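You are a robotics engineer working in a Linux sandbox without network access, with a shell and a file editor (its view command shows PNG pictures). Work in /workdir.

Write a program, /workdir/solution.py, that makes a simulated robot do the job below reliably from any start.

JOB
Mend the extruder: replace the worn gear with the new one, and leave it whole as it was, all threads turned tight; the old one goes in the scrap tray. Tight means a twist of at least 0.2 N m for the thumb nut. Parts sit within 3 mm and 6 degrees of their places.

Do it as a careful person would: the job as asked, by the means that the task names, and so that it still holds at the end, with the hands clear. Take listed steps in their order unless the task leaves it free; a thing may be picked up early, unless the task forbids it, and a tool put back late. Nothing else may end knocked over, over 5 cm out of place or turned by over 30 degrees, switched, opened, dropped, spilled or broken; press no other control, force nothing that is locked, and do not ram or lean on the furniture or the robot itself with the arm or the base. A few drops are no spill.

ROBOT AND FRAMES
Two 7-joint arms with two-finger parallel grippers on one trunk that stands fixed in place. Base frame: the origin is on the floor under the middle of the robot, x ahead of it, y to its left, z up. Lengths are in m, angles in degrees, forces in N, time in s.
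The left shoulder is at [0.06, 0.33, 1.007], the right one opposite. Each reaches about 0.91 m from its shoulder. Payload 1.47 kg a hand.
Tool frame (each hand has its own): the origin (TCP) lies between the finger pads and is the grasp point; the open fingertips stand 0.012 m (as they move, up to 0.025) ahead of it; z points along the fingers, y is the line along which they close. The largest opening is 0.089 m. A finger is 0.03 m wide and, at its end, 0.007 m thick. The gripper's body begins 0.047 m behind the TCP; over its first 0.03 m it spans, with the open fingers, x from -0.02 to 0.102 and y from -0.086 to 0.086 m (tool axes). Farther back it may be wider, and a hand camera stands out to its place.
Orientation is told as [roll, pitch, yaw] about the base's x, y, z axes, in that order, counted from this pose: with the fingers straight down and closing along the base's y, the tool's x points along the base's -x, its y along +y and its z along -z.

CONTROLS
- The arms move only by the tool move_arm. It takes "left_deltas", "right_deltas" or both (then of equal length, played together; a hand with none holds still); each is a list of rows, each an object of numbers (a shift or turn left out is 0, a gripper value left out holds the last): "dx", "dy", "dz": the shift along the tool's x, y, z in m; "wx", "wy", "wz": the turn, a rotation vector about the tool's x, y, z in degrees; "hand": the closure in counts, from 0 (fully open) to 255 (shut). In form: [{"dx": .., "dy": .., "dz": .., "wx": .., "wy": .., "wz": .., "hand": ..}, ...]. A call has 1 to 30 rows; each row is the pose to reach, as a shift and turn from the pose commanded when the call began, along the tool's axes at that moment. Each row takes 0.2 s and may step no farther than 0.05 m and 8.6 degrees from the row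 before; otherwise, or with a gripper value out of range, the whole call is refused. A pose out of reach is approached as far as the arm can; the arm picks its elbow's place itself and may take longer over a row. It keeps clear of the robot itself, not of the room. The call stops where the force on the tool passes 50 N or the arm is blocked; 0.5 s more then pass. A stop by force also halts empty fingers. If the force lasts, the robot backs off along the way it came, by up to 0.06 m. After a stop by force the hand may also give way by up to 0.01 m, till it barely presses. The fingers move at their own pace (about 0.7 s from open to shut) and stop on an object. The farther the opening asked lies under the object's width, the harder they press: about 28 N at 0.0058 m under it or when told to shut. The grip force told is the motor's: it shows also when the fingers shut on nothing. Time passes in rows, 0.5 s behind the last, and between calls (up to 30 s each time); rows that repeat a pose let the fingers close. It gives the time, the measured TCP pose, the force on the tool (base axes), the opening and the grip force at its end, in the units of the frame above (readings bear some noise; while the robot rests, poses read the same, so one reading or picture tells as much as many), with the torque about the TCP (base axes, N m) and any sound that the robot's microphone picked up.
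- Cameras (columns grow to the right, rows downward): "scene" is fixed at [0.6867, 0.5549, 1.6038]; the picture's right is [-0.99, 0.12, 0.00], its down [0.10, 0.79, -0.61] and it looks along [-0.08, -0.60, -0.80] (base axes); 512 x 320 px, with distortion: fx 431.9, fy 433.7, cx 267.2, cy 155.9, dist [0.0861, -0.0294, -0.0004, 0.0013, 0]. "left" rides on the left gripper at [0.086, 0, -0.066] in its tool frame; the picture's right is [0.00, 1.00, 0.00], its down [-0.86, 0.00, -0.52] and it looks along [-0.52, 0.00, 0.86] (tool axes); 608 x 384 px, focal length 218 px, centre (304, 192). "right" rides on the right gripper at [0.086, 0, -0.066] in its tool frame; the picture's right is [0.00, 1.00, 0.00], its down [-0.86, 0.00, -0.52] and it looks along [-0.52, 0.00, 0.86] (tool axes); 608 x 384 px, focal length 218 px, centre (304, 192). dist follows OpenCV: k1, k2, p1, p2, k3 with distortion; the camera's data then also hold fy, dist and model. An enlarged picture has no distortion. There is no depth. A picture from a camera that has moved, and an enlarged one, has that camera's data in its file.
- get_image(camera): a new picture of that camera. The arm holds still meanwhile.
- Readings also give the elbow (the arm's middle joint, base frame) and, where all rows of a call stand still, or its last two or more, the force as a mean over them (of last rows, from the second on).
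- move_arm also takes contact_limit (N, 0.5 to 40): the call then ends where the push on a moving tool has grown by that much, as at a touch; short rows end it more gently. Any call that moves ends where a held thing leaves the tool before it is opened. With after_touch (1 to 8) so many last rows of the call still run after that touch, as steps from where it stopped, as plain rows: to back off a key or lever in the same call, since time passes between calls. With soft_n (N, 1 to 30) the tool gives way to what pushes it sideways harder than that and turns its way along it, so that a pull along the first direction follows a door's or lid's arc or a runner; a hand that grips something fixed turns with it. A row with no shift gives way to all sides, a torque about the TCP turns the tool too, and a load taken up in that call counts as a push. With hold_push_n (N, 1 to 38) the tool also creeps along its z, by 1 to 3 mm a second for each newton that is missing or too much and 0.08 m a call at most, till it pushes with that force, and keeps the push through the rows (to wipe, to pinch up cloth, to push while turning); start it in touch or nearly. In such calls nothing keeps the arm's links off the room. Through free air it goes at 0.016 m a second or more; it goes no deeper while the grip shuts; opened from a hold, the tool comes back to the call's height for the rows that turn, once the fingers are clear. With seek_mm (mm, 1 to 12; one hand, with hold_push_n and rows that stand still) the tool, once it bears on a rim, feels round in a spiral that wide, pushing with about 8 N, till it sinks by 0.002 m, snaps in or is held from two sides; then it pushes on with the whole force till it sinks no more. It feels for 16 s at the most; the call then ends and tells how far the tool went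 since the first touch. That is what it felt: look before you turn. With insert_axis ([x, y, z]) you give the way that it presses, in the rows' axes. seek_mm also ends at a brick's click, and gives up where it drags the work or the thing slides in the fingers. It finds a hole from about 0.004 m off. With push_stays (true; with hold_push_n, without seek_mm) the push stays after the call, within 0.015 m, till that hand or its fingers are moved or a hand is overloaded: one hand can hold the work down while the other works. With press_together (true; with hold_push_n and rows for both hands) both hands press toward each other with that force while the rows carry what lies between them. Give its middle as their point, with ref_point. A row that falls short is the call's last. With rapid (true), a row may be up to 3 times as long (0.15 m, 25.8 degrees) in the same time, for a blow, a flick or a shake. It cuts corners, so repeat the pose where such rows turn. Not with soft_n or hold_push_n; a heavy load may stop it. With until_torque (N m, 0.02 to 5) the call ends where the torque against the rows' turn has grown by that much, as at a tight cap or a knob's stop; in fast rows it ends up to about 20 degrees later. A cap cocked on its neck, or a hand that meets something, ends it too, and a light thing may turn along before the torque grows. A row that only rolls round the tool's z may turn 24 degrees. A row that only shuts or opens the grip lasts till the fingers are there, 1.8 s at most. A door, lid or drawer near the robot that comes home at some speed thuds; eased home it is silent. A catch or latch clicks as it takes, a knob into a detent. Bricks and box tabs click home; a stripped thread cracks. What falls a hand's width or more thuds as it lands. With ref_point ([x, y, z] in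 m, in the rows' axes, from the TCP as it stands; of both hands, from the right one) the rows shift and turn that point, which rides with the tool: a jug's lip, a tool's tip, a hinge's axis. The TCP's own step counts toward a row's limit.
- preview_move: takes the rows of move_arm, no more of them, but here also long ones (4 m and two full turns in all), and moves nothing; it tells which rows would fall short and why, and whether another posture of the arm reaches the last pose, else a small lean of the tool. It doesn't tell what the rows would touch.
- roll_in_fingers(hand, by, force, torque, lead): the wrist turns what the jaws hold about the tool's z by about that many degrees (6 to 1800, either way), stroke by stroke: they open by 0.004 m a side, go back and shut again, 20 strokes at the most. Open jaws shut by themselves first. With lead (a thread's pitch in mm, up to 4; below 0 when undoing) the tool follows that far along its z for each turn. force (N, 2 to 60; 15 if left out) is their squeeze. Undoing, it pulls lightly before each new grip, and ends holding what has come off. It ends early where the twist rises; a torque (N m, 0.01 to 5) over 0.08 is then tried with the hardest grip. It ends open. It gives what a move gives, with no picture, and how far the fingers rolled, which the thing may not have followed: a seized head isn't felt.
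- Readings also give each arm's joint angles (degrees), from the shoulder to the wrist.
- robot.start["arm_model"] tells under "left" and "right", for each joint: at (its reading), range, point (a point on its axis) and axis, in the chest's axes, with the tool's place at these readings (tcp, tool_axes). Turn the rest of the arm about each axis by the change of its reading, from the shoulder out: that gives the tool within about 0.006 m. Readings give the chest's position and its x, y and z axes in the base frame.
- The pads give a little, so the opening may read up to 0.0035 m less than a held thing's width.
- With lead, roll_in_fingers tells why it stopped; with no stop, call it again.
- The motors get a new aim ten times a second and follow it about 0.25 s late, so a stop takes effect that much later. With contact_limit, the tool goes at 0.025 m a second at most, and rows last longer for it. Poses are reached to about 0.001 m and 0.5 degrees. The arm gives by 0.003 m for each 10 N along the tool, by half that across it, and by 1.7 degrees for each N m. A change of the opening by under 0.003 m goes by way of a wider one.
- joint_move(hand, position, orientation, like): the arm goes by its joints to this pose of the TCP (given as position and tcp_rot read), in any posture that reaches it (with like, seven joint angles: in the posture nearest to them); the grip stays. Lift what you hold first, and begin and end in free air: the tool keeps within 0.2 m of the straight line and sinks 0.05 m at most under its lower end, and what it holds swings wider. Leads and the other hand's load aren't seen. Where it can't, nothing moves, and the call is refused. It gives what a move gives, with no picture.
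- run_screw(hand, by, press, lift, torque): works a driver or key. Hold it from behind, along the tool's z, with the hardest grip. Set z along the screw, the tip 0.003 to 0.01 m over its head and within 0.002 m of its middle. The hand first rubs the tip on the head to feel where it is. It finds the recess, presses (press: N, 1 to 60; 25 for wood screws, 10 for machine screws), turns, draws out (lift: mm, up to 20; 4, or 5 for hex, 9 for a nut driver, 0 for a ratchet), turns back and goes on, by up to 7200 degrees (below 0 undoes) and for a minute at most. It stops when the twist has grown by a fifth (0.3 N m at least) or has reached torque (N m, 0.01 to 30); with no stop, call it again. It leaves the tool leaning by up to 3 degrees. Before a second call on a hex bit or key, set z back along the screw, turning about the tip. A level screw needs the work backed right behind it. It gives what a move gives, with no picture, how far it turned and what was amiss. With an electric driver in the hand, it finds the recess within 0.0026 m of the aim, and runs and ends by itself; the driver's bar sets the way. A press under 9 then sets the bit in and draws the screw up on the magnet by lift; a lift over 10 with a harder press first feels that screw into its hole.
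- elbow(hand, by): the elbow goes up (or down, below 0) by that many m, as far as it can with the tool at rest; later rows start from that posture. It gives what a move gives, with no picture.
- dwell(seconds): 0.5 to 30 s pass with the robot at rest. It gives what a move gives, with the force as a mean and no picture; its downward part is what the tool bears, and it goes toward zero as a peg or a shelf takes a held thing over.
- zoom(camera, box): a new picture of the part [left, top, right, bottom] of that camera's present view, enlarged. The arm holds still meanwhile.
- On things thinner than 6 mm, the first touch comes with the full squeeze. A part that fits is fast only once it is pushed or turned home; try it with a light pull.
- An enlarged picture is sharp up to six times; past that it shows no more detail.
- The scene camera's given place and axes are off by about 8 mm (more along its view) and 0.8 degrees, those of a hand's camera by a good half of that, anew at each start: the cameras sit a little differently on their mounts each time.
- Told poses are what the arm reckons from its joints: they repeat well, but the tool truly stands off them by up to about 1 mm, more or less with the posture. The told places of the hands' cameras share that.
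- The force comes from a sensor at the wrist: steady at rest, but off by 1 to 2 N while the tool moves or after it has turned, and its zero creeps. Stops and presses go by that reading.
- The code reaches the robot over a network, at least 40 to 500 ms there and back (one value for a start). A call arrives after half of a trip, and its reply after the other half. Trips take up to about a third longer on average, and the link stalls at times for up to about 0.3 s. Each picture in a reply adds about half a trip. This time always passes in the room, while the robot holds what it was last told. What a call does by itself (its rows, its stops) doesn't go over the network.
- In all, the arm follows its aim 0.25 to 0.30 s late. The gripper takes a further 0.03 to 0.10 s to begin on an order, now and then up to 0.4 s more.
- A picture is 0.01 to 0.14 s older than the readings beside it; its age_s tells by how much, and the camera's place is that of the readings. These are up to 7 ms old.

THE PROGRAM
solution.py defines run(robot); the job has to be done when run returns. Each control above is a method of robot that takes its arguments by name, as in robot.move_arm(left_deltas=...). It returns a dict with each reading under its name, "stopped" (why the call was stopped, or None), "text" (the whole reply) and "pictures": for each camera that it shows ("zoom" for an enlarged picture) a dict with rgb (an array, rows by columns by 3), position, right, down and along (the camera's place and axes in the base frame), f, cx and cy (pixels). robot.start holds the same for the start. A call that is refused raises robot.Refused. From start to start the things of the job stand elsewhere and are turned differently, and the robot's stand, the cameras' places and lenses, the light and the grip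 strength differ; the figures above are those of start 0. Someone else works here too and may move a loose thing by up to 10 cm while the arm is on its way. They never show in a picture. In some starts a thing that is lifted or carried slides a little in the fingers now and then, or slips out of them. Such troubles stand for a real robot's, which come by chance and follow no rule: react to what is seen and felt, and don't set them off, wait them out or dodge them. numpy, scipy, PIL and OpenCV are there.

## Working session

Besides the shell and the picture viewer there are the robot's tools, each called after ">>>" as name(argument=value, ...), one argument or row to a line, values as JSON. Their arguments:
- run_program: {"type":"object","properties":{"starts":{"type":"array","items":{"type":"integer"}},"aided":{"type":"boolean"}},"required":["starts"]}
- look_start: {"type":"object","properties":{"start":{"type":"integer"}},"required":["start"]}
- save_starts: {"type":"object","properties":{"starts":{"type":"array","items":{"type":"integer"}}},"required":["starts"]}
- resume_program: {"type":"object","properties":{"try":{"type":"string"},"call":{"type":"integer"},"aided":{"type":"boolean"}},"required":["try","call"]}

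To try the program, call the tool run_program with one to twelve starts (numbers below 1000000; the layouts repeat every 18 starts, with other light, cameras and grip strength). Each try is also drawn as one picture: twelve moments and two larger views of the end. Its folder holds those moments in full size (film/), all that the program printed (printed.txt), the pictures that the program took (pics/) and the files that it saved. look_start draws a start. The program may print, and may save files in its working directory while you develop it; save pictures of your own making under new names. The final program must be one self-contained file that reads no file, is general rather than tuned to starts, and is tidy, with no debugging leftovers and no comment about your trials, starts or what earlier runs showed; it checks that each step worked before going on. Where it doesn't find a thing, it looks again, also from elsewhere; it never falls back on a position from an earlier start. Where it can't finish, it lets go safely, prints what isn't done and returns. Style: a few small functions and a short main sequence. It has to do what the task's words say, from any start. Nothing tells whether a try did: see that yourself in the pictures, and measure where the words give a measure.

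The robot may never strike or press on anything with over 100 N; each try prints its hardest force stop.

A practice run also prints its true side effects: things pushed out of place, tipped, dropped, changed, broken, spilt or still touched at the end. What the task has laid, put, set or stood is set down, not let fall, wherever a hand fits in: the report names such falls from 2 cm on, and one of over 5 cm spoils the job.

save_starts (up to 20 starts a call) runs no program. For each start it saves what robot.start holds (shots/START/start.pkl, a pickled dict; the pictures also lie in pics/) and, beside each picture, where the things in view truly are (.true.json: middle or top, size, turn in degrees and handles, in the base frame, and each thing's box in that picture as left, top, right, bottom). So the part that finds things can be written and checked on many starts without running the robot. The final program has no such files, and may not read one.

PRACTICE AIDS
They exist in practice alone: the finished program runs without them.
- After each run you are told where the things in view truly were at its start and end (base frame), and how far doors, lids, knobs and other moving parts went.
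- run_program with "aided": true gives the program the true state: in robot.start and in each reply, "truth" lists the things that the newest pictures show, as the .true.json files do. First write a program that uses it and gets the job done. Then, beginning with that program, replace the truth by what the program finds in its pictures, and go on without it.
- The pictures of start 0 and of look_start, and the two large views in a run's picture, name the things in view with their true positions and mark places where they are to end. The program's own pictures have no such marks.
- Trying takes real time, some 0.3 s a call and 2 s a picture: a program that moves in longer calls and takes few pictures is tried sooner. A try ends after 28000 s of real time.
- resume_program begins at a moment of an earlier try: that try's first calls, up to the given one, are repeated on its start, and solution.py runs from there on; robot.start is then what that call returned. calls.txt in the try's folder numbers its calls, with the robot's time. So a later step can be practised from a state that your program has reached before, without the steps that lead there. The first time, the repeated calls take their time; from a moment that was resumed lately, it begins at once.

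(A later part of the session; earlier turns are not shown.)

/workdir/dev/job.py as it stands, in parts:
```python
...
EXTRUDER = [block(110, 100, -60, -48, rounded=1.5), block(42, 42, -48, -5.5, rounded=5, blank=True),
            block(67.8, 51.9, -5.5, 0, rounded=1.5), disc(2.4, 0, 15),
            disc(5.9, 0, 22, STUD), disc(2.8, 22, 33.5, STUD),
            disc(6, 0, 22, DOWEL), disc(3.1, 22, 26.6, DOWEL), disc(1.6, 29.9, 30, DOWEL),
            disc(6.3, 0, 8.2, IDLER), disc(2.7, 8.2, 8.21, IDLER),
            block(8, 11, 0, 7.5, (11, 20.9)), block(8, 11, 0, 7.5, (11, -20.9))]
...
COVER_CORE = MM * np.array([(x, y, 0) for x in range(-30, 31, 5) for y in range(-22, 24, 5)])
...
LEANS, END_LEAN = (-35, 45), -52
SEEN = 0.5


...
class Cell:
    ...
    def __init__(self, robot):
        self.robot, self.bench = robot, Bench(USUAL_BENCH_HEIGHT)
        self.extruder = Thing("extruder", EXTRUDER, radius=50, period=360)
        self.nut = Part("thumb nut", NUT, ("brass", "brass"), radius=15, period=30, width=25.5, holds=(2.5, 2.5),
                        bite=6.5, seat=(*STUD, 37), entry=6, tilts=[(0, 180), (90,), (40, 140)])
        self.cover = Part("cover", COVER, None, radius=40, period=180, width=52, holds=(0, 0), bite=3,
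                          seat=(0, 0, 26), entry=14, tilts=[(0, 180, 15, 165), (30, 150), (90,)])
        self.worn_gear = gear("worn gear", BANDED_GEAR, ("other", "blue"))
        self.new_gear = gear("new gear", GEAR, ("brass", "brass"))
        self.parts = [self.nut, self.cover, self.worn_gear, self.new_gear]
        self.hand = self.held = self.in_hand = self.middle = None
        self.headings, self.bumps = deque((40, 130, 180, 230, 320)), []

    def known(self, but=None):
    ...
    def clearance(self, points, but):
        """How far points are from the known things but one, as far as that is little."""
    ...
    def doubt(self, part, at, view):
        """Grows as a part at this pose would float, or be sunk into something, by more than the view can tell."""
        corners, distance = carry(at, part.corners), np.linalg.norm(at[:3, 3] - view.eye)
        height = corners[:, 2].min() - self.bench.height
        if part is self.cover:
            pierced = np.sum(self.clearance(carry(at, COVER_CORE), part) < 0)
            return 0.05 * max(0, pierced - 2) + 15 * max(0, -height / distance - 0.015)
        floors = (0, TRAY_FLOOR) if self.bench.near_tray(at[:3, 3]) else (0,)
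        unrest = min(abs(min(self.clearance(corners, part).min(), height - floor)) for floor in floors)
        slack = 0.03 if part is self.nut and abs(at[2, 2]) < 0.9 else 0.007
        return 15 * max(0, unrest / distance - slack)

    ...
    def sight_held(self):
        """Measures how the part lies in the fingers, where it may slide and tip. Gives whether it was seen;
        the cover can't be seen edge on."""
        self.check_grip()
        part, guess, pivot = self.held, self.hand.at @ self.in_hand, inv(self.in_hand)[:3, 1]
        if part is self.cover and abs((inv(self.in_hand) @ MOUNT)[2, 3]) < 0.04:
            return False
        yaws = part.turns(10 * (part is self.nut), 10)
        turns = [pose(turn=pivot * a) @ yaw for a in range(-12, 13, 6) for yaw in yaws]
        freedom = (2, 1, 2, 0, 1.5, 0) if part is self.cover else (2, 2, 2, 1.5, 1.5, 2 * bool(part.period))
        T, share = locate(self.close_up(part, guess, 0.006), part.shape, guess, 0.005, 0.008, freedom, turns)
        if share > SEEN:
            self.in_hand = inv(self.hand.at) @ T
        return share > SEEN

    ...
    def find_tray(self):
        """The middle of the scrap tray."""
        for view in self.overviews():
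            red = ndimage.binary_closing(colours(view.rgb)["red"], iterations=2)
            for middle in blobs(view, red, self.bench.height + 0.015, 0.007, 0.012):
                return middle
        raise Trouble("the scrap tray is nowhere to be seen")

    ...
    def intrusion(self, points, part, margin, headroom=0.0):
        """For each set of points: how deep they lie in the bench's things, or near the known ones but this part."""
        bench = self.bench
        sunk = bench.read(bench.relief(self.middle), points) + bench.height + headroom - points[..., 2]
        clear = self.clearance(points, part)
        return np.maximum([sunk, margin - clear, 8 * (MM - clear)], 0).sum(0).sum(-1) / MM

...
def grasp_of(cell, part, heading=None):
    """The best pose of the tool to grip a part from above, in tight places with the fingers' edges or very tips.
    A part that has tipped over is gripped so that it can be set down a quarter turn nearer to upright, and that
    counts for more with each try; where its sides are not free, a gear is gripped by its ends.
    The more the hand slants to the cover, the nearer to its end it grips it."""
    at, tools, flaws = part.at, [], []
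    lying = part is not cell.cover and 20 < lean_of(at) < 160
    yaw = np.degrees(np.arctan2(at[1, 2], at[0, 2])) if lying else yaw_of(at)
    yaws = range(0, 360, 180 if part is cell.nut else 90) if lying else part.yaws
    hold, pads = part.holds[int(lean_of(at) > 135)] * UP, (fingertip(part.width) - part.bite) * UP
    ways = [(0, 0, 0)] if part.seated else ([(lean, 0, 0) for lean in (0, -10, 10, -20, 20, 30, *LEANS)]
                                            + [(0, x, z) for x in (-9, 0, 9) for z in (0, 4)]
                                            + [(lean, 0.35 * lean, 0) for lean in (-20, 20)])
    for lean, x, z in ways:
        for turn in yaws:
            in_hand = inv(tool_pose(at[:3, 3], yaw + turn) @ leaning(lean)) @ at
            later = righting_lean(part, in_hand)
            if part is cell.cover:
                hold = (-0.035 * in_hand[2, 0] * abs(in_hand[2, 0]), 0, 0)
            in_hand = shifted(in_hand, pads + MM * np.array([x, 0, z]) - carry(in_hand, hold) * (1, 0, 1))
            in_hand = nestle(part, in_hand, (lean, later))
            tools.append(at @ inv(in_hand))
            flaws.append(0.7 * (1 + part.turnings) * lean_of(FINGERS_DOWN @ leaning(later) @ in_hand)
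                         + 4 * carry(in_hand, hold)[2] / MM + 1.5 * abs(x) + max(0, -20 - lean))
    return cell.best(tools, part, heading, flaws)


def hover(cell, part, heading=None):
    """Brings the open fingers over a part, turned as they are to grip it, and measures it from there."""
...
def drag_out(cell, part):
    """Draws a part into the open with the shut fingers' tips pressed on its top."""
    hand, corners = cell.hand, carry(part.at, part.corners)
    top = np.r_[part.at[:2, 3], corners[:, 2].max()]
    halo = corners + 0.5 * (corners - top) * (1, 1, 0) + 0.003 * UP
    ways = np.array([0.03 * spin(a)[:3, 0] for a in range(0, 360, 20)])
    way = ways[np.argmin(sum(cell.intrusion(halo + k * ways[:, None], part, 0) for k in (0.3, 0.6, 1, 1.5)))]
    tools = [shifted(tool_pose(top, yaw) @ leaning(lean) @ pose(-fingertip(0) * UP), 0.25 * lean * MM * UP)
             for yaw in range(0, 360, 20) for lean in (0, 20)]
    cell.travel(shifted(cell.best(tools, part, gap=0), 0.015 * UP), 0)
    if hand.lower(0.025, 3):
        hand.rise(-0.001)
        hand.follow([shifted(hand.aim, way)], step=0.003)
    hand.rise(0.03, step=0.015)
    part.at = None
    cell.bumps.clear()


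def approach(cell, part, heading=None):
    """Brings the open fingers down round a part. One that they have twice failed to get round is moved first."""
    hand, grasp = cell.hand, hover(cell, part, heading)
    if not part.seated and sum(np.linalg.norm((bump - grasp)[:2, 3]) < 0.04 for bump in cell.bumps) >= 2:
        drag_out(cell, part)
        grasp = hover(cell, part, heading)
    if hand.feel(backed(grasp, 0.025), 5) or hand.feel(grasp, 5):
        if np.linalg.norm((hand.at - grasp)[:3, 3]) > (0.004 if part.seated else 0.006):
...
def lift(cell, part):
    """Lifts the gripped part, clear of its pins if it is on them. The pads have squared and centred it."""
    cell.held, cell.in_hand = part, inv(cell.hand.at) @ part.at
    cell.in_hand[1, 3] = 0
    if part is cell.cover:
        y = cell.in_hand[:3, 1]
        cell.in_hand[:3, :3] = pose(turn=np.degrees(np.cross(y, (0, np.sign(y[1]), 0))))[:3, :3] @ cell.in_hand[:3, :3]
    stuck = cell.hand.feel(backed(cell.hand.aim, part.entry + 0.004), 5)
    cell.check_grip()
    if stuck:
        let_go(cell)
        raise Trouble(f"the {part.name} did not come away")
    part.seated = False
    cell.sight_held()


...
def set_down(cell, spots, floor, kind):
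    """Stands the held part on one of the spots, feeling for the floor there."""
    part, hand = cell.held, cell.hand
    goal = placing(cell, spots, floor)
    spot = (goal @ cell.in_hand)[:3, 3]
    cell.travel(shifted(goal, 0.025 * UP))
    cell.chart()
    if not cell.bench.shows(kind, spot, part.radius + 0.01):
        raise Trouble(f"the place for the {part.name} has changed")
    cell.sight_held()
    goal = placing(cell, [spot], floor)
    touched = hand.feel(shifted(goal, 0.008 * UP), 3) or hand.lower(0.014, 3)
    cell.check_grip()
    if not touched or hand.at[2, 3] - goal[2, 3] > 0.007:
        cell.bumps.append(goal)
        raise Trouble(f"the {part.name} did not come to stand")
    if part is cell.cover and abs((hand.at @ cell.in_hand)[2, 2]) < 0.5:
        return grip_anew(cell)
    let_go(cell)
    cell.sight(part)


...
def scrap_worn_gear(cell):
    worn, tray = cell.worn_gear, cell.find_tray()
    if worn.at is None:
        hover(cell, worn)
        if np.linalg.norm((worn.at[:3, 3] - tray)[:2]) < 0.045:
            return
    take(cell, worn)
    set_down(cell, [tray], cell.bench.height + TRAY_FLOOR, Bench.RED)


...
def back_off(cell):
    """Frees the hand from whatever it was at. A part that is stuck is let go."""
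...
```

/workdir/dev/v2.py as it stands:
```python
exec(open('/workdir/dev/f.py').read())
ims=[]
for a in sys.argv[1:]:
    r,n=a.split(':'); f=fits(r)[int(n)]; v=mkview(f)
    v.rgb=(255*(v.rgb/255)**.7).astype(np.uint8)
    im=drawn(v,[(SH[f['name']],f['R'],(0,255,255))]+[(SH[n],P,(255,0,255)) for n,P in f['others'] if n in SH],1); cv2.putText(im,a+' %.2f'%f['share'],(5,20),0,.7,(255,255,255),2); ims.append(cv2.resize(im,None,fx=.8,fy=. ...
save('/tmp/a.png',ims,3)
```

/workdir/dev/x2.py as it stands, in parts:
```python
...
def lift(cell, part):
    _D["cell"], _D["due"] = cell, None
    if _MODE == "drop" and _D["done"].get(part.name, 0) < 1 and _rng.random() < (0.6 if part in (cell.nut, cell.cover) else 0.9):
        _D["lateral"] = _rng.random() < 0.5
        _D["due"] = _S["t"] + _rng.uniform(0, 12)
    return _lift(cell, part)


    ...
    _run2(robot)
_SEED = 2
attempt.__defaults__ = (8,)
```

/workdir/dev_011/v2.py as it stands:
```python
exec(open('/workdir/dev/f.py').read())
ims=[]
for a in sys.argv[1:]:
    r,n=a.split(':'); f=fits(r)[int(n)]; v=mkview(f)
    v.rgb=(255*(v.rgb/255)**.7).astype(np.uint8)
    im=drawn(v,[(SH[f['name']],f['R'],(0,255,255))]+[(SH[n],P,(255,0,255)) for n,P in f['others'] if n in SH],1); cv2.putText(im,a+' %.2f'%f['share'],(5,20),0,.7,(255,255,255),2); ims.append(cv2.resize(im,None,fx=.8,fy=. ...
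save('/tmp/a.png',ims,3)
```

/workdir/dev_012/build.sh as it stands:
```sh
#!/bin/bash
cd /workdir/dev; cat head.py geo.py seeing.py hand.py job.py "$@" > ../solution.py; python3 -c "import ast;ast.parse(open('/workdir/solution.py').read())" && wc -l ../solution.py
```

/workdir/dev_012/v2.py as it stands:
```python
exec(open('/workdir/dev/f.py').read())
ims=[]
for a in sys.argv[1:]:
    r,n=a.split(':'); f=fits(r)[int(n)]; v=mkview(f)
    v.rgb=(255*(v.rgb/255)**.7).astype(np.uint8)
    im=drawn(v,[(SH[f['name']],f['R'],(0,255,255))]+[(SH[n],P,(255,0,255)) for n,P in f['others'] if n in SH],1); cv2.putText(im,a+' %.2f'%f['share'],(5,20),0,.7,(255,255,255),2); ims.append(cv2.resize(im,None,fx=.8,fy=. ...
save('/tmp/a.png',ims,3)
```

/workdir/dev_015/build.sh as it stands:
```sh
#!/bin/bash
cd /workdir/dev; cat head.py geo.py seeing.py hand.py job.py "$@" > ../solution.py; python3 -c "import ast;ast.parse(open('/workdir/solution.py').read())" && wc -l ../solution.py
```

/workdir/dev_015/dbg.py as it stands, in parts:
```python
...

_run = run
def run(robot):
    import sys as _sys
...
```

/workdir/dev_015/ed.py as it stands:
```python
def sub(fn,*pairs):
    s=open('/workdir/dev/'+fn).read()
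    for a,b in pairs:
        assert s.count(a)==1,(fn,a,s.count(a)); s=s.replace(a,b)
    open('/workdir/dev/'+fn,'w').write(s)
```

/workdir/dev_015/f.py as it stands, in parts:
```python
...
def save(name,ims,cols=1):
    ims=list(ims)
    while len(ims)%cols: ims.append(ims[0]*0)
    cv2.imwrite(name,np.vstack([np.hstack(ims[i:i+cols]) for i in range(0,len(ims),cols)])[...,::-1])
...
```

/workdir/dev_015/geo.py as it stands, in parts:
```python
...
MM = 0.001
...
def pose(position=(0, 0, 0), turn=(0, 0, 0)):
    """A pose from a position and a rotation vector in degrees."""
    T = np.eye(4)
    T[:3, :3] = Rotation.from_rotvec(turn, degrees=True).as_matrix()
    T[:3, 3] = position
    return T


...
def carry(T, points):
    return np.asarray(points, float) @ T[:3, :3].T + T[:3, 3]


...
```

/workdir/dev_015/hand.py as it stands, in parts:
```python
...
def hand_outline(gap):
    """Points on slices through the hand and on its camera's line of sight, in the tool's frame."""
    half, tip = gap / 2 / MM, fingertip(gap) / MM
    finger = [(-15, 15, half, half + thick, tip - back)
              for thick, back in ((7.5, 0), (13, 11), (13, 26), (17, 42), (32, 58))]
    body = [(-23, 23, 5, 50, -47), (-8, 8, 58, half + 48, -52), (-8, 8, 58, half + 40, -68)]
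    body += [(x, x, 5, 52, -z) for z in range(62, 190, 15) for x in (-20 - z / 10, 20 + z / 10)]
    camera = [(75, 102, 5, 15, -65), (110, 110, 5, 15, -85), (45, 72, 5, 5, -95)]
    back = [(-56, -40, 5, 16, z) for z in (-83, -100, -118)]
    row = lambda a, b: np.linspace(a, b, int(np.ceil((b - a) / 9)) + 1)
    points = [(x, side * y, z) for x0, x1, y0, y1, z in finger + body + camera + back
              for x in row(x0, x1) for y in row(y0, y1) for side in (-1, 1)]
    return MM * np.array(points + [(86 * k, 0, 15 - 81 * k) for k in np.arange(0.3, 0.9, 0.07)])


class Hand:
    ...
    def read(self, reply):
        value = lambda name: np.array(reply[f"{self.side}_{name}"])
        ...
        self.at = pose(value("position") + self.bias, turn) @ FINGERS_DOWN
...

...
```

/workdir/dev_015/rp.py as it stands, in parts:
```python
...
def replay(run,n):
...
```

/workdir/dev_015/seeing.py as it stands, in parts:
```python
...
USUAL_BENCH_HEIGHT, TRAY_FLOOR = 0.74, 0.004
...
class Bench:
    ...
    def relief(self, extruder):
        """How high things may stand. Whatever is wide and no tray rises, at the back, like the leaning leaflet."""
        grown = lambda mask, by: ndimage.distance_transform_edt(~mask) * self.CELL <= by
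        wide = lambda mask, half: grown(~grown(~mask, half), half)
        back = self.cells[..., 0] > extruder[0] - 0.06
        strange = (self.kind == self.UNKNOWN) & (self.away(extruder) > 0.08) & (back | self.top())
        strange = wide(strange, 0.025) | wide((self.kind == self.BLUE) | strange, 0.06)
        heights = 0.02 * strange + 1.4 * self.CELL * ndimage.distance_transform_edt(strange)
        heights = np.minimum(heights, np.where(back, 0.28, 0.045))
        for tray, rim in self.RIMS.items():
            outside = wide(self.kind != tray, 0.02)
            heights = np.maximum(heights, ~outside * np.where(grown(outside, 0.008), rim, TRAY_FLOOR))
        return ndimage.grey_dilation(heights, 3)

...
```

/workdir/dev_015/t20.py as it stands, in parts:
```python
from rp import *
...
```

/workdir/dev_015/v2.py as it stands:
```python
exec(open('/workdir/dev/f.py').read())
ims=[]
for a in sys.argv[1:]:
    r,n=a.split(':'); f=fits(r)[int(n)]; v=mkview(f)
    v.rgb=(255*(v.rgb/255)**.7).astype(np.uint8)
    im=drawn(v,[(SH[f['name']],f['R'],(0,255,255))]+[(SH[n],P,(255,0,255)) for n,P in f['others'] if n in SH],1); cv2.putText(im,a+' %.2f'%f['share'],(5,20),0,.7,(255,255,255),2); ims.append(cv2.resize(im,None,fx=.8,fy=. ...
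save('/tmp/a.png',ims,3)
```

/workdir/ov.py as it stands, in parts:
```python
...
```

```bash
cd /workdir/dev; cat rp.py; python3 v2.py 016_start3:223 016_start3:228 016_start3:231 016_start8:185 016_start8:189 016_start8:200
```

```text
from t15 import *
def replay(run,n):
    M=pickle.load(open(f'/workdir/runs/{run}/maps.pkl','rb'))
    n=min(M,key=lambda k:abs(k-n)); kind,height,parts,ex,bumps,(side,aim,sh)=M[n]
    cell=mk(int(run.split('start')[1])%18); cell.bench.kind=kind.astype(int); cell.bench.height=height
    if cell.hand.side!=side: cell.hand=Hand(cell.robot,side)
    cell.hand.shoulder=sh; cell.hand.aim=cell.hand.at=aim
    cell.place_extruder(ex)
    for p,(at,s) in zip(cell.parts,parts): p.at,p.seated=at,s
    return cell,bumps,n
sl=lambda T:np.degrees(np.arctan2(T[2,0],-T[2,2]))
if __name__=='__main__':
  for a in sys.argv[1:]:
    run,n,name=a.split(':'); cell,bumps,n=replay(run,int(n)); p=getattr(cell,name)
    print(run,n,'local',(inv(cell.extruder.at)@p.at)[:3,3]*1000,'tilt',lean_of(p.at))
    for k in range(3):
        G=grasp_of(cell,p); pts=carry(G,hand_outline(p.opening)); c=cell.clearance(pts,p); b=cell.bench
        print(f'  lean {sl(G):.0f} h{cell.hand.heading(G):.0f} c{cell.costs([G],p)[0]:.0f} in_hand {(inv(G)@p.at)[:3,3]*1000} clear {c.min()*1000:.1f} at {hand_outline(p.opening)[c.argmin()]*1000} sunk {(b.read(b.relief(cell.middle),pts)+b.height-pts[:,2]).max()*1000:.1f}')
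        cell.bumps.append(G)
```

View /tmp/a.png

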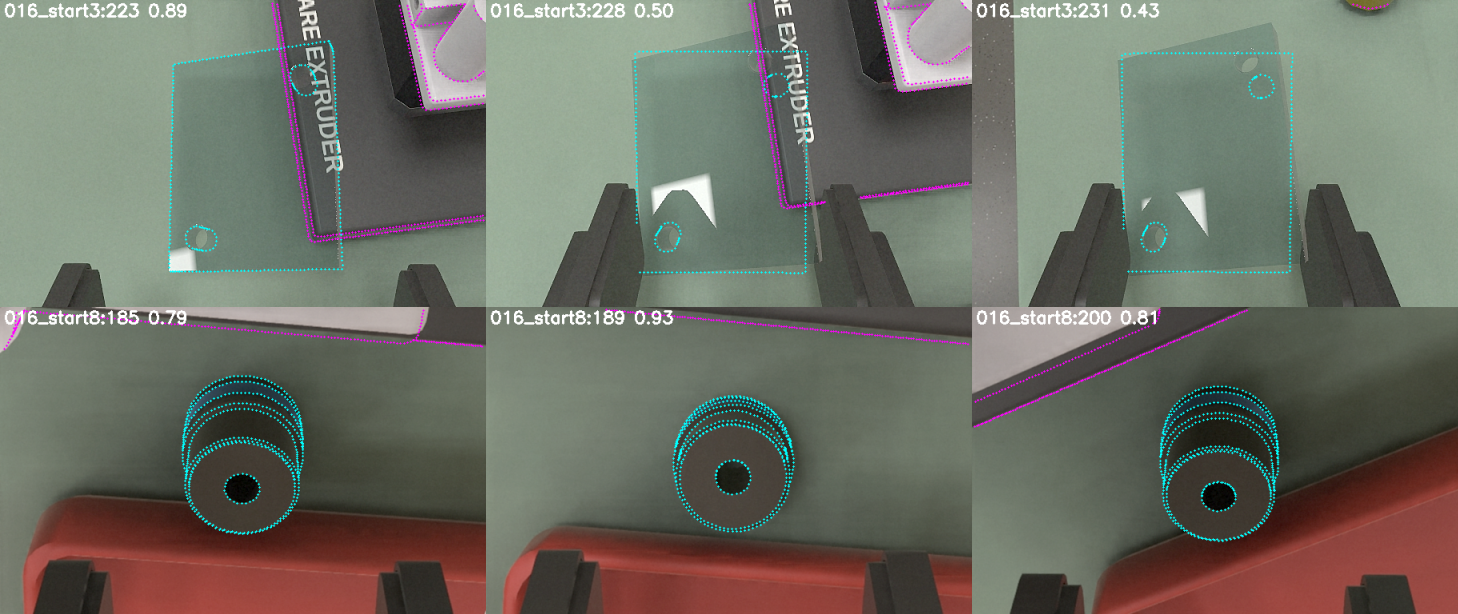

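```bash
cd /workdir/dev; cat t15.py; cat > mp.py <<'EOF'
from rp import *
run,n,name=sys.argv[1].split(':'); cell,bumps,n=replay(run,int(n)); p=getattr(cell,name); b=cell.bench
tray=[float(v) for v in sys.argv[2:]]
c=p.at[:2,3]; k=6; R=0.1
g=np.mgrid[-R:R:1/(k*500),-R:R:1/(k*500)].transpose(1,2,0)+c
im=np.array([(60,60,60),(120,170,120),(60,90,220),(220,60,60)],np.uint8)[b.read(b.kind,g)]
rel=b.read(b.relief(cell.middle),g); im2=cv2.applyColorMap(np.clip(rel*8000,0,255).astype(np.uint8),cv2.COLORMAP_VIRIDIS)[...,::-1].copy()
im=im.copy()
px=lambda P:[tuple(int(v) for v in ((q[:2]-c+R)*k*500)[::-1]) for q in P]
for I in (im,im2):
    for q in px(carry(p.at,p.corners)): cv2.circle(I,q,1,(255,255,0),-1)
    for q in px(carry(cell.extruder.at,EXTRUDER[0].starts)): cv2.circle(I,q,3,(255,0,255),-1)
    if tray: cv2.polylines(I,[np.array(px(carry(pose((*tray[:2],0),(0,0,tray[2])),np.array([(1,1,0),(-1,1,0),(-1,-1,0),(1,-1,0)])*(.0425,.055,0))))],True,(255,255,255),1)
    for B in bumps:
        pts=carry(B,hand_outline(p.opening))
        for q in px(pts[pts[:,2]<b.height+.03]): cv2.circle(I,q,2,(255,128,0),-1)
save('/tmp/a.png',[im,im2],2)
EOF
python3 mp.py 016_start8:204:worn_gear .567 -.095 -135; python3 rp.py 016_start8:191:worn_gear
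```

```text
from f import *
class R:
    Refused=RuntimeError
    def __init__(s,st): s.start=st
    def joint_move(s,hand,position,orientation,like):
        r=dict(s.start); r[hand+'_position']=position; r[hand+'_tcp_rot']=orientation; return r
def mk(k):
    st=pickle.load(open(f'/workdir/shots/{k}/start.pkl','rb'))
    cell=Cell(R(st)); choose_hand(cell); T={}
    for p in glob.glob(f'/workdir/shots/{k}/pics/*.true.json'):
        tr=json.load(open(p)); tr=tr if isinstance(tr,list) else tr.get('things',tr)
        T.update({t['name']:t for t in tr})
    ex=T['gear cover']; c=np.array(ex['centre']); cell.place_extruder(pose((c[0],c[1],0.8),(0,0,ex['yaw'])))
    return cell
016_start8 191 local [ 78.6  11.  -49.3] tilt 0.0
  lean 20 h202 c7 in_hand [-1.7  0.  25.9] clear 6.2 at [15.  23.5 24.8] sunk 0.4
  lean -0 h202 c33 in_hand [ 0.   0.  26.2] clear 3.2 at [ 43.9   0.  -26.3] sunk 5.8
  lean 20 h171 c49 in_hand [-1.7  0.  25.9] clear 5.5 at [ 15.  -16.   24.8] sunk 10.8
```

View /tmp/a.png

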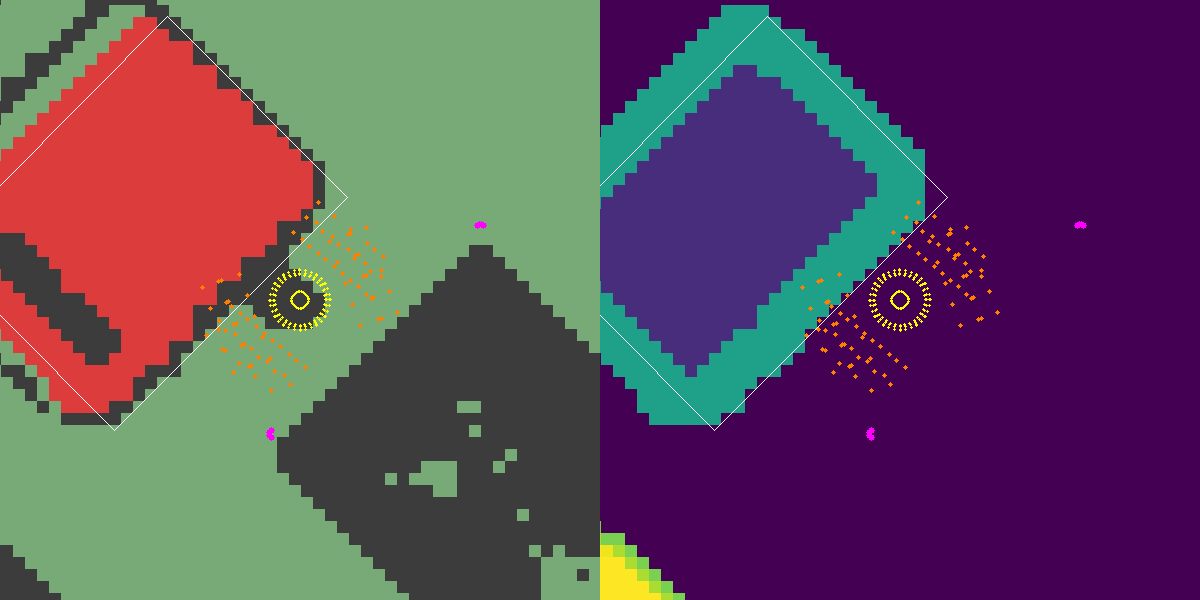

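```bash
cd /workdir; python3 ov.py 016_start15 016_start12 016_start10 016_start11 016_start2 016_start1 016_start7 | grep -v '^ *$' | grep -v "slipped out" | cut -c1-125
```

```text
== 016_start15
13 found new gear [740.4 -15. 750.7] tilt 0 ([.741,-0.014,.75],69.0,0)
79 drop thumb nut near [625. 101.2 836.7]
89 found thumb nut [539.7 110.4 746.4] tilt 179 ([.54,.111,.747],130.0,180)
105 found thumb nut [535.2 108.2 746.9] tilt 179 ([.535,.109,.747],118.0,180)
170 drop worn gear near [640.8 21.6 872.8]
185 found worn gear [641.3 21.7 810.5] tilt 0 ([.642,.022,.81],-145.0,0)
211 found worn gear [641.3 21.9 810.4] tilt 0 ([.642,.023,.81],-135.0,0)
243 drop new gear near [686.3 7.2 884.7]
251 found new gear [767.3 -20.3 751.4] tilt 97 ([.768,-0.02,.75],107.0,95)
316 drop cover near [604.9 21.2 877.5]
324 found cover [534.3 34.6 743.6] tilt 179 ([.535,.035,.744],-84.0,180)
351 found cover [663.5 180.6 773.2] tilt 90 ([.664,.18,.774],67.0,90)
425 found thumb nut [608.3 127.8 747.2] tilt 0 ([.609,.128,.747],176.0,0)
== 016_start12
13 found new gear [426.3 138.4 755.1] tilt 0 ([.427,.138,.754],90.0,0)
104 found cover [386.1 -46.1 746.4] tilt 4 ([.387,-0.047,.744],-93.0,0)
122 flipping cover
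150 righting cover ([.384,-0.08,.744],98.0,180)
155 found cover [383.2 -79.3 744.6] tilt 180 ([.384,-0.08,.744],98.0,180)
182 righted cover ([.384,-0.081,.744],-67.0,0)
182 flipping thumb nut
216 righting thumb nut ([.561,.111,.747],154.0,180)
220 found thumb nut [559.4 111.5 748. ] tilt 180 ([.561,.111,.747],154.0,180)
256 righted thumb nut ([.371,.052,.747],-92.0,0)
256 flipping new gear
275 new gear is not where it should be newg([.342,-.007,.75],79.0,95)
286 found new gear [346.1 -4.5 753.2] tilt 91 ([.342,-0.007,.75],79.0,95)
291 new gear is not where it should be newg([.342,-.007,.75],79.0,95)
317 found new gear [343.5 -6.3 750.8] tilt 86 ([.342,-0.007,.75],79.0,95)
336 righting new gear ([.596,.066,.75],-23.0,180)
340 found new gear [597.5 67.3 752.7] tilt 179 ([.596,.066,.75],-23.0,180)
374 righted new gear ([.56,.112,.75],68.0,0)
== 016_start10
13 found new gear [531.9 73.6 750.2] tilt 1 ([.532,.074,.75],-103.0,0)
107 flipping cover
134 cover is not where it should be  gear([.314,.149,.744],67.0,180)
141 found cover [316.8 146.5 744.2] tilt 0 ([.314,.149,.744],67.0,180)
159 righting cover ([.314,.147,.744],69.0,180)
163 found cover [318. 144.2 744.9] tilt 179 ([.314,.147,.744],69.0,180)
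190 righted cover ([.315,.148,.744],-141.0,0)
190 flipping thumb nut
226 righting thumb nut ([.317,.054,.747],36.0,180)
230 found thumb nut [320.3 52. 747.1] tilt 179 ([.317,.054,.747],36.0,180)
264 righted thumb nut ([.349,-0.012,.747],-103.0,0)
264 flipping new gear
299 righting new gear ([.545,.014,.75],23.0,180)
303 found new gear [547.2 12. 752. ] tilt 179 ([.545,.014,.75],23.0,180)
338 righted new gear ([.547,.119,.75],-22.0,0)
== 016_start11
13 found new gear [742.1 55.1 750.2] tilt 1 ([.742,.056,.75],73.0,0)
97 drop cover near [461.1 23.6 818.6]
117 found cover [464.4 26.1 744.8] tilt 1 ([.464,.028,.744],-142.0,0)
164 drop new gear near [684.7 44.6 821.6]
172 found new gear [708.9 89.9 752.8] tilt 97 ([.708,.091,.754],-47.0,95)
178 fingers met something at new gear newg([.708,.091,.754],-47.0,95)
== 016_start2
13 found new gear [706.5 -46.5 750.4] tilt 2 ([.709,-0.049,.75],-84.0,0)
81 drop thumb nut near [583.3 142.9 813.8]
91 found thumb nut [689.7 279.2 747. ] tilt 179 ([.692,.278,.747],-14.0,180)
98 fingers met something at thumb nut thumb([.692,.278,.747],-14.0,180)
183 drop new gear near [629.7 35.5 870.6]
193 found new gear [627.4 34.7 781.4] tilt 3 ([.637,.032,.764],59.0,0)
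197 new gear is not where it should be newg([.637,.032,.764],59.0,0)
205 found new gear [637. 32.6 763.1] tilt 1 ([.637,.032,.764],59.0,0)
233 cover is not where it should be  gear([.43,.04,.744],-136.0,0)
239 found cover [430.6 40.7 742.1] tilt 0 ([.43,.04,.744],-136.0,0)
== 016_start1
13 found new gear [720.7 14.3 750.6] tilt 1 ([.721,.015,.75],121.0,0)
79 drop thumb nut near [498.4 100.2 800.1]
89 found thumb nut [507.7 92.9 747.1] tilt 1 ([.507,.093,.747],-134.0,0)
134 drop worn gear near [571.9 22.3 852.1]
148 found worn gear [571.6 22.4 811.3] tilt 0 ([.572,.023,.81],-144.0,0)
180 drop new gear near [651.4 16.6 836.8]
189 found new gear [660.7 4.4 750.5] tilt 0 ([.661,.005,.75],-169.0,0)
219 drop cover near [571.3 167.7 787.1]
227 found cover [571.5 166.6 743.5] tilt 0 ([.571,.167,.744],-123.0,0)
243 found cover [564.2 118. 750.6] tilt 15 ([.564,.118,.752],-129.0,15)
257 found cover [568.1 126.6 743.4] tilt 0 ([.567,.127,.744],-136.0,0)
== 016_start7
13 found new gear [522.6 74.1 753.3] tilt 2 ([.522,.076,.75],84.0,0)
121 drop worn gear near [440.1 69.3 873.2]
136 found worn gear [439.7 68.7 811.1] tilt 1 ([.438,.07,.81],-100.0,0)
168 drop new gear near [451.5 70.1 893.2]
176 found new gear [609.3 11.5 753.2] tilt 96 ([.609,.012,.75],135.0,95)
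225 drop cover near [363.4 12.9 838.6]
234 found cover [357.7 8.7 751.4] tilt 14 ([.356,.011,.751],-104.0,12)
238 cover is not where it should be  gear([.276,.001,.744],-104.0,0)
244 found cover [280.1 -0.7 744.5] tilt 0 ([.276,.001,.744],-104.0,0)
```

```bash
cd /workdir/dev; python3 - <<'EOF'
from ed import sub
sub('hand.py',("int(np.ceil((b - a) / 9)) + 1)","int(np.ceil(abs(b - a) / 9)) + 1)"))
sub('seeing.py',
('''            outside = wide(self.kind != tray, 0.02)
            heights = np.maximum(heights, ~outside * np.where(grown(outside, 0.008), rim, TRAY_FLOOR))''',
'''            shaded_wall = (self.kind == self.UNKNOWN) & grown(self.kind == tray, 0.006)
            outside = wide((self.kind != tray) & ~shaded_wall, 0.02)
            heights = np.maximum(heights, ~outside * np.where(grown(outside, 0.012), rim, TRAY_FLOOR))'''))
sub('job.py',
('''            pierced = np.sum(self.clearance(carry(at, COVER_CORE), part) < 0)
            return 0.05 * max(0, pierced - 2) + 15 * max(0, -height / distance - 0.015)''',
'''            clear = self.clearance(carry(at, COVER_CORE), part)
            unrest = max(-height, min(height, clear.min() - 0.006))
            return 0.05 * max(0, np.sum(clear < 0) - 2) + 15 * max(0, unrest / distance - 0.015)'''),
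('''        freedom = (2, 1, 2, 0, 1.5, 0) if part is self.cover else (2, 2, 2, 1.5, 1.5, 2 * bool(part.period))
''','''        squared = part is self.cover and abs(self.in_hand[1, 2]) < CANTED
        freedom = (2, 1, 2, 0, 1.5, 0) if squared else (2, 2, 2, 1.5, 1.5, 2 * bool(part.period))
'''),
('''    """Lifts the gripped part, clear of its pins if it is on them. The pads have squared and centred it."""''',
 '''    """Lifts the gripped part, clear of its pins if it is on them. The pads have centred it, and have squared
    the cover unless that lay canted."""'''),
('''    if part is cell.cover:
        y = cell.in_hand[:3, 1]''','''    if part is cell.cover and abs(cell.in_hand[1, 2]) < CANTED:
        y = cell.in_hand[:3, 1]'''),
('''SEEN = 0.5
''','''SEEN, CANTED = 0.5, 0.15
'''),
('''    if not touched or hand.at[2, 3] - goal[2, 3] > 0.007:''','''    if not touched or hand.at[2, 3] - goal[2, 3] > (0.007 if len(cell.bumps) < 2 else 0.018):'''),
('''    worn, tray = cell.worn_gear, cell.find_tray()
    if worn.at is None:
        hover(cell, worn)''','''    """A gear that has fallen into the tray is set down there anew, unless the fingers keep failing to get it."""
    worn, tray = cell.worn_gear, cell.find_tray()
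    if cell.mishaps > 6 and not cell.held:
        hover(cell, worn)'''),
('''        self.headings, self.bumps = deque((40, 130, 180, 230, 320)), []
''','''        self.headings, self.bumps, self.mishaps = deque((40, 130, 180, 230, 320)), [], 0
'''),
('''    cell.bumps.clear()
    for again in range(tries):
        try:
            if again and cell.hand:
                back_off(cell)
            step(cell)
            return True
        except (Trouble, cell.robot.Refused) as trouble:
            print(f"Mishap: {trouble}.")
''','''    cell.bumps, cell.mishaps = [], 0
    while cell.mishaps < tries:
        try:
            if cell.mishaps and cell.hand:
                back_off(cell)
            step(cell)
            return True
        except Exception as mishap:
            cell.mishaps += 1
            print(f"Mishap: {mishap}.")
'''))
sub('dbg.py',('''_run = run
''','''_attempt = attempt
def attempt(cell, step, tries=16):
    def logged(cell):
        try: step(cell)
        except Trouble: raise
        except Exception:
            print("TEST BUG", _tb.format_exc()[-700:].replace("\\n", " | ")); raise
    return _attempt(cell, logged, tries)

_run = run
'''))
EOF
python3 mp.py 016_start8:204:worn_gear .567 -.095 -135; python3 rp.py 016_start8:191:worn_gear 016_start11:178:new_gear 016_start2:98:nut;  python3 t11.py 2>&1 | awk -F'|' '{print substr($1,1,8),$5}'; cd ..; ./lg.sh 016_start11 172 192
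```

```text
016_start8 191 local [ 78.6  11.  -49.3] tilt 0.0
  lean -0 h202 c7 in_hand [ 0.   0.  30.2] clear 5.0 at [ 49.9   0.  -32. ] sunk 1.8
  lean 20 h31 c34 in_hand [-1.7  0.  25.9] clear 2.9 at [-26.2  12.8 -62. ] sunk 3.1
  lean 20 h171 c45 in_hand [-1.7  0.  25.9] clear 5.5 at [ 15.  -16.   24.8] sunk 10.8
016_start11 178 local [-144.5   46.9  -46.5] tilt 95.15888270784306
  lean -35 h62 c44 in_hand [-2.7  0.  24.8] clear -0.7 at [110.  15. -85.] sunk 0.6
  lean -0 h151 c3 in_hand [ 0.   0.  20.8] clear 20.0 at [-15.  -16.   24.8] sunk 0.5
  lean -10 h61 c54 in_hand [-5.   0.  21.6] clear 0.2 at [102.  15. -65.] sunk -3.0
016_start2 98 local [-217.3  -93.8  -49.8] tilt 179.41594299600357
  lean 45 h222 c21 in_hand [-6.5 -0.  22.6] clear 20.0 at [-15.  -19.8  24.1] sunk 3.6
  lean 45 h222 c81 in_hand [-6.5 -0.  22.6] clear 20.0 at [-15.  -19.8  24.1] sunk 3.6
  lean 45 h242 c131 in_hand [-6.5  0.  22.6] clear 20.0 at [-15.  -19.8  24.1] sunk 11.5
0 left [  lean 0 h46 [ 0.  -0.  26.2] c0 0.4s 
1 left [  lean 10 h56 [ 0.9 -0.  26.1] c3 0.3s 
2 left [  lean 10 h40 [ 0.9  0.  26.1] c3 0.3s 
3 left [  lean 10 h30 [ 0.9  0.  26.1] c3 0.3s 
4 left [  lean 0 h36 [-0.  -0.  26.2] c0 0.3s 
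5 right   lean 10 h317 [ 0.9  0.  26.1] c3 0.3s 
6 right   lean 10 h322 [ 0.9  0.  26.1] c3 0.3s 
7 left [  lean 0 h39 [ 0.  -0.  26.2] c0 0.4s 
8 right   lean 10 h320 [ 0.9  0.  26.1] c3 0.3s 
9 right   lean 0 h324 [-0.  -0.  26.2] c0 0.3s 
10 left   lean 0 h38 [ 0.  -0.  26.2] c0 0.4s 
11 left   lean 10 h42 [ 0.9  0.  26.1] c4 0.4s 
12 right  lean 0 h318 [ 0.  -0.  26.2] c0 0.3s 
13 left   lean 0 h38 [ 0.   0.  26.2] c0 0.4s 
14 right  lean 30 h105 [-2.5  0.  25.5] c9 0.3s 
15 left   lean 10 h177 [-0.9  0.  26.1] c3 0.3s 
16 left   lean 0 h37 [ 0.  -0.  26.2] c0 0.3s 
17 left   lean 0 h37 [ 0.   0.  26.2] c0 0.4s 
#172 gear find .67 at [708.9 89.9 752.8] yaw 48.2 lean 97.2 intool [-45.7 -146. 236.9] true ([.708,.091,.754],-47.0,95)
TEST found new gear [708.9 89.9 752.8] tilt 97 ([.708,.091,.754],-47.0,95)
#174 travel<hoverp[572.5 21.1 990.4] r[0 0 99] gap88.9
#175 travel<hoverp[677.4 62.1 891. ] r[0 -35 40] F[-1 0 -1] gap31.5
#176 travel<hover p[677 62 810] r[0 -35 41] F[-1 0 3] gap31.5
#177 gear sight .82 at [708.5 90.1 753.9] yaw 45.5 lean 95.2 intool [-3.8 -.1 69.1] true ([.708,.091,.754],-47.0,95)
#178 approach<take p[677 62 810] r[0 -34 40] F[0 0 1] gap31.5 STOP row 3 : touch
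TROUBLE the fingers met something at the new gear
#179 grip<back_offp[676.5 62.2 809.3] r[0 -34 40] F[1 1 3] gap43.7
#180 back_off<attem p[657 46 845] r[0 -35 40] gap43.7
#181 travel<hoverp[656.7 45.5 890.5] r[0 -35 40] gap43.7
#182 travel<hoverp[707.9 90. 890.6] r[-1 0 131] F[0 0 1] gap31.5
#183 travel<hover p[707 89 819] r[0 0 130] gap31.5
#184 gear sight .80 at [709.1 89.7 754.8] yaw 38.3 lean 95.5 intool [1.3 -.5 63.4] true ([.708,.091,.754],-47.0,95)
#185 approach<take p[708 90 801] r[-1 0 131] gap31.5
#186 approach<take p[709 90 776] r[-1 0 131] gap31.5
#187 grip<close_onp[708.8 90.2 775.7] r[-1 0 131] gap20.1
#188 lift<lift p[708 90 798] r[-1 0 131] F[0 0 -1] gap20.1
#189 gear sight_held .76 at [709. 90.4 777.1] yaw 40.8 lean 90.2 intool [-. .1 20.6] true ([.708,.091,.776],-49.0,90)
#190 travel<set_downp[570.6 138.9 796.6] r[0 0 130] gap20.1
#192 gear sight_held .76 at [571.6 139.1 775.4] yaw 39.8 lean 89.8 intool [-. .1 20.7] true ([.571,.14,.775],-50.0,90)
```

```bash
cd /workdir/dev; python3 - <<'EOF'
from ed import sub
sub('job.py',("np.maximum([sunk, margin - clear, 8 * (MM - clear)], 0)","np.maximum([4 * sunk, margin - clear, 25 * (1.5 * MM - clear)], 0)"))
EOF
python3 rp.py 016_start8:191:worn_gear 016_start11:178:new_gear 016_start2:98:nut 014_start5:336:new_gear 014_start12:301:new_gear 014_start12:309:new_gear;  python3 t11.py 2>&1 | sed -E 's/\[[^]]*\]//g; s/ [0-9.]+s//g; s/lean/L/g'; python3 t20.py 2>&1 | tail -12 | cut -c1-170
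```

```text
016_start8 191 local [ 78.6  11.  -49.3] tilt 0.0
  lean -0 h191 c8 in_hand [-9.   0.  30.2] clear 1.6 at [ 37.8   0.  -20.6] sunk -16.2
  lean -0 h202 c69 in_hand [ 0.   0.  30.2] clear 5.0 at [ 49.9   0.  -32. ] sunk 1.8
  lean 20 h31 c89 in_hand [-1.7  0.  25.9] clear 2.9 at [-26.2  12.8 -62. ] sunk 3.1
016_start11 178 local [-144.5   46.9  -46.5] tilt 95.15888270784306
  lean -0 h61 c0 in_hand [-5.   0.  20.8] clear 13.7 at [102.  15. -65.] sunk -5.5
  lean 20 h241 c26 in_hand [ 4.8 -0.  22.5] clear 20.0 at [-15.  -16.   24.8] sunk -0.6
  lean 10 h150 c43 in_hand [ 0.1  0.  20.8] clear 20.0 at [-15.  -16.   24.8] sunk 3.0
016_start2 98 local [-217.3  -93.8  -49.8] tilt 179.41594299600357
  lean 45 h222 c36 in_hand [-6.5 -0.  22.6] clear 20.0 at [-15.  -19.8  24.1] sunk 3.6
  lean 45 h222 c96 in_hand [-6.5 -0.  22.6] clear 20.0 at [-15.  -19.8  24.1] sunk 3.6
  lean 45 h222 c156 in_hand [-6.5 -0.  22.6] clear 20.0 at [-15.  -19.8  24.1] sunk 3.6
014_start5 336 local [-99.6 -59.  -44.7] tilt 179.86599859787685
  lean 45 h136 c36 in_hand [-3.5 -0.  24.7] clear 13.1 at [-15.   29.   13.8] sunk 2.8
  lean -35 h68 c22 in_hand [ 1.5  0.  26. ] clear 6.0 at [ 75.  15. -65.] sunk 1.4
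  lean 30 h167 c13 in_hand [-2.5 -0.  25.5] clear 10.5 at [-23.  50. -47.] sunk 0.3
014_start12 301 local [-119.   -59.6  -45.2] tilt 179.72079382612284
  lean 45 h107 c27 in_hand [-3.5 -0.  24.8] clear 20.0 at [-15.  -16.   24.8] sunk 3.3
  lean 45 h219 c73 in_hand [-3.5 -0.  24.7] clear 7.8 at [-26.2  52.  -62. ] sunk 3.3
  lean -0 h188 c0 in_hand [ 0.   0.  26.2] clear 20.0 at [-15.  -16.   24.8] sunk -6.3
014_start12 309 local [-121.8  -56.6  -45.1] tilt 179.92039869785992
  lean 45 h127 c26 in_hand [-3.5  0.  24.7] clear 20.0 at [-15.  -16.   24.8] sunk 3.2
  lean -35 h247 c20 in_hand [ 1.5  0.  26. ] clear 20.0 at [-15.  -16.   24.8] sunk 1.8
  lean -35 h99 c25 in_hand [ 1.5 -0.  26. ] clear 12.8 at [ 26.2  52.  -62. ] sunk 1.8
0 left  | L 0 h47  c8 | L 0 h69  c0 | L 0 h49  c8 | L 0 h46  c0 
1 left  | L 0 h44  c8 | L 0 h76  c0 | L 0 h56  c8 | L 10 h56  c3 
2 left  | L 0 h50  c8 | L 0 h71  c0 | L 0 h51  c8 | L 10 h40  c3 
3 left  | L 0 h41  c8 | L 0 h73  c0 | L 0 h53  c8 | L 10 h30  c3 
4 left  | L 0 h50  c8 | L 0 h71  c0 | L 0 h51  c8 | L 0 h36  c0 
5 right  | L 0 h50  c11 | L 0 h199  c0 | L 0 h179  c8 | L 10 h317  c3 
6 right  | L 0 h47  c11 | L 0 h196  c0 | L 0 h176  c8 | L 10 h322  c3 
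7 left  | L 0 h41  c9 | L 0 h125  c0 | L 0 h105  c8 | L 0 h39  c0 
8 right  | L 0 h45  c11 | L 0 h194  c0 | L 0 h174  c8 | L 10 h320  c3 
9 right  | L 0 h42  c11 | L 0 h191  c0 | L 0 h171  c8 | L 0 h324  c0 
10 left  | L 0 h41  c9 | L 0 h125  c0 | L 0 h105  c8 | L 0 h38  c0 
11 left  | L 0 h44  c8 | L 0 h76  c0 | L 0 h56  c8 | L 10 h42  c7 
12 right  | L 0 h50  c9 | L 0 h231  c0 | L 0 h211  c8 | L 0 h318  c0 
13 left  | L 0 h49  c8 | L 0 h81  c0 | L 0 h61  c8 | L 0 h38  c0 
14 right  | L 0 h49  c11 | L 0 h198  c0 | L 0 h178  c8 | L 30 h105  c9 
15 left  | L 0 h41  c8 | L 0 h73  c0 | L 0 h53  c8 | L 10 h177  c3 
16 left  | L 0 h49  c8 | L 0 h81  c0 | L 0 h61  c8 | L 0 h37  c0 
17 left  | L 0 h44  c8 | L 0 h76  c0 | L 0 h56  c8 | L 0 h37  c0 
new_gear 0 40 30   lean -0 h120 c0 in_hand [-0.   0.  26.2] clear 5.1 at [-15.   16.   -1.2] sunk -23.4
new_gear 0 -32 32   lean -10 h194 c4 in_hand [ 0.9  0.  26.1] clear 4.6 at [-15.   16.   -1.2] sunk -20.9
new_gear 0 -45 0   lean -0 h262 c7 in_hand [-0.   0.  26.2] clear 1.7 at [-23.  14. -47.] sunk -23.4
new_gear 0 0 -44   lean -20 h335 c6 in_hand [ 1.7  0.  25.9] clear 4.9 at [-15.   23.5  24.8] sunk -18.5
new_gear 95 34 0   lean -0 h111 c21 in_hand [-14.    0.   24.8] clear 1.6 at [-15.  -22.5  13.8] sunk -22.5
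new_gear 95 0 34   lean -20 h197 c648 in_hand [-6.1  0.  22.2] clear -5.3 at [-15.  -23.5  24.8] sunk -12.9
new_gear 95 -34 10   lean -20 h193 c1175 in_hand [-6.1  0.  22.2] clear -7.2 at [-15.   23.5  24.8] sunk -12.9
new_gear 95 -20 -34   lean -0 h283 c393 in_hand [-4.   0.  24.8] clear -2.5 at [-15.   16.   24.8] sunk -22.5
new_gear 95 40 30   lean -35 h112 c24 in_hand [-2.8  0.  24.8] clear 1.1 at [ 15.  -16.   24.8] sunk -12.4
new_gear 95 -32 32   lean -10 h194 c6 in_hand [-0.1  0.  20.8] clear 4.0 at [ 15.  -16.   24.8] sunk -16.0
new_gear 95 -45 0   lean -0 h282 c29 in_hand [-4.   0.  24.8] clear 1.3 at [-15.  -29.   13.8] sunk -22.5
new_gear 95 0 -44   lean 20 h195 c33 in_hand [ 6.1  0.  22.2] clear 0.9 at [-15.   23.5  24.8] sunk -12.9
```

```bash
cd /workdir/dev; python3 - <<'EOF'
from ed import sub
sub('x2.py',('_SEED = 2\nattempt.__defaults__ = (8,)','_SEED = 3\n_FLIPS = []\nattempt.__defaults__ = (10,)'),
('''(0.6 if part in (cell.nut, cell.cover) else 0.9)''','''(0.75 if part in (cell.nut, cell.cover) else 0.95)'''),
('''_rng.random() < 0.5
''','''_rng.random() < 0.7
'''))
EOF
./build.sh dbg.py x2.py
```

```text
1609 ../solution.py
```

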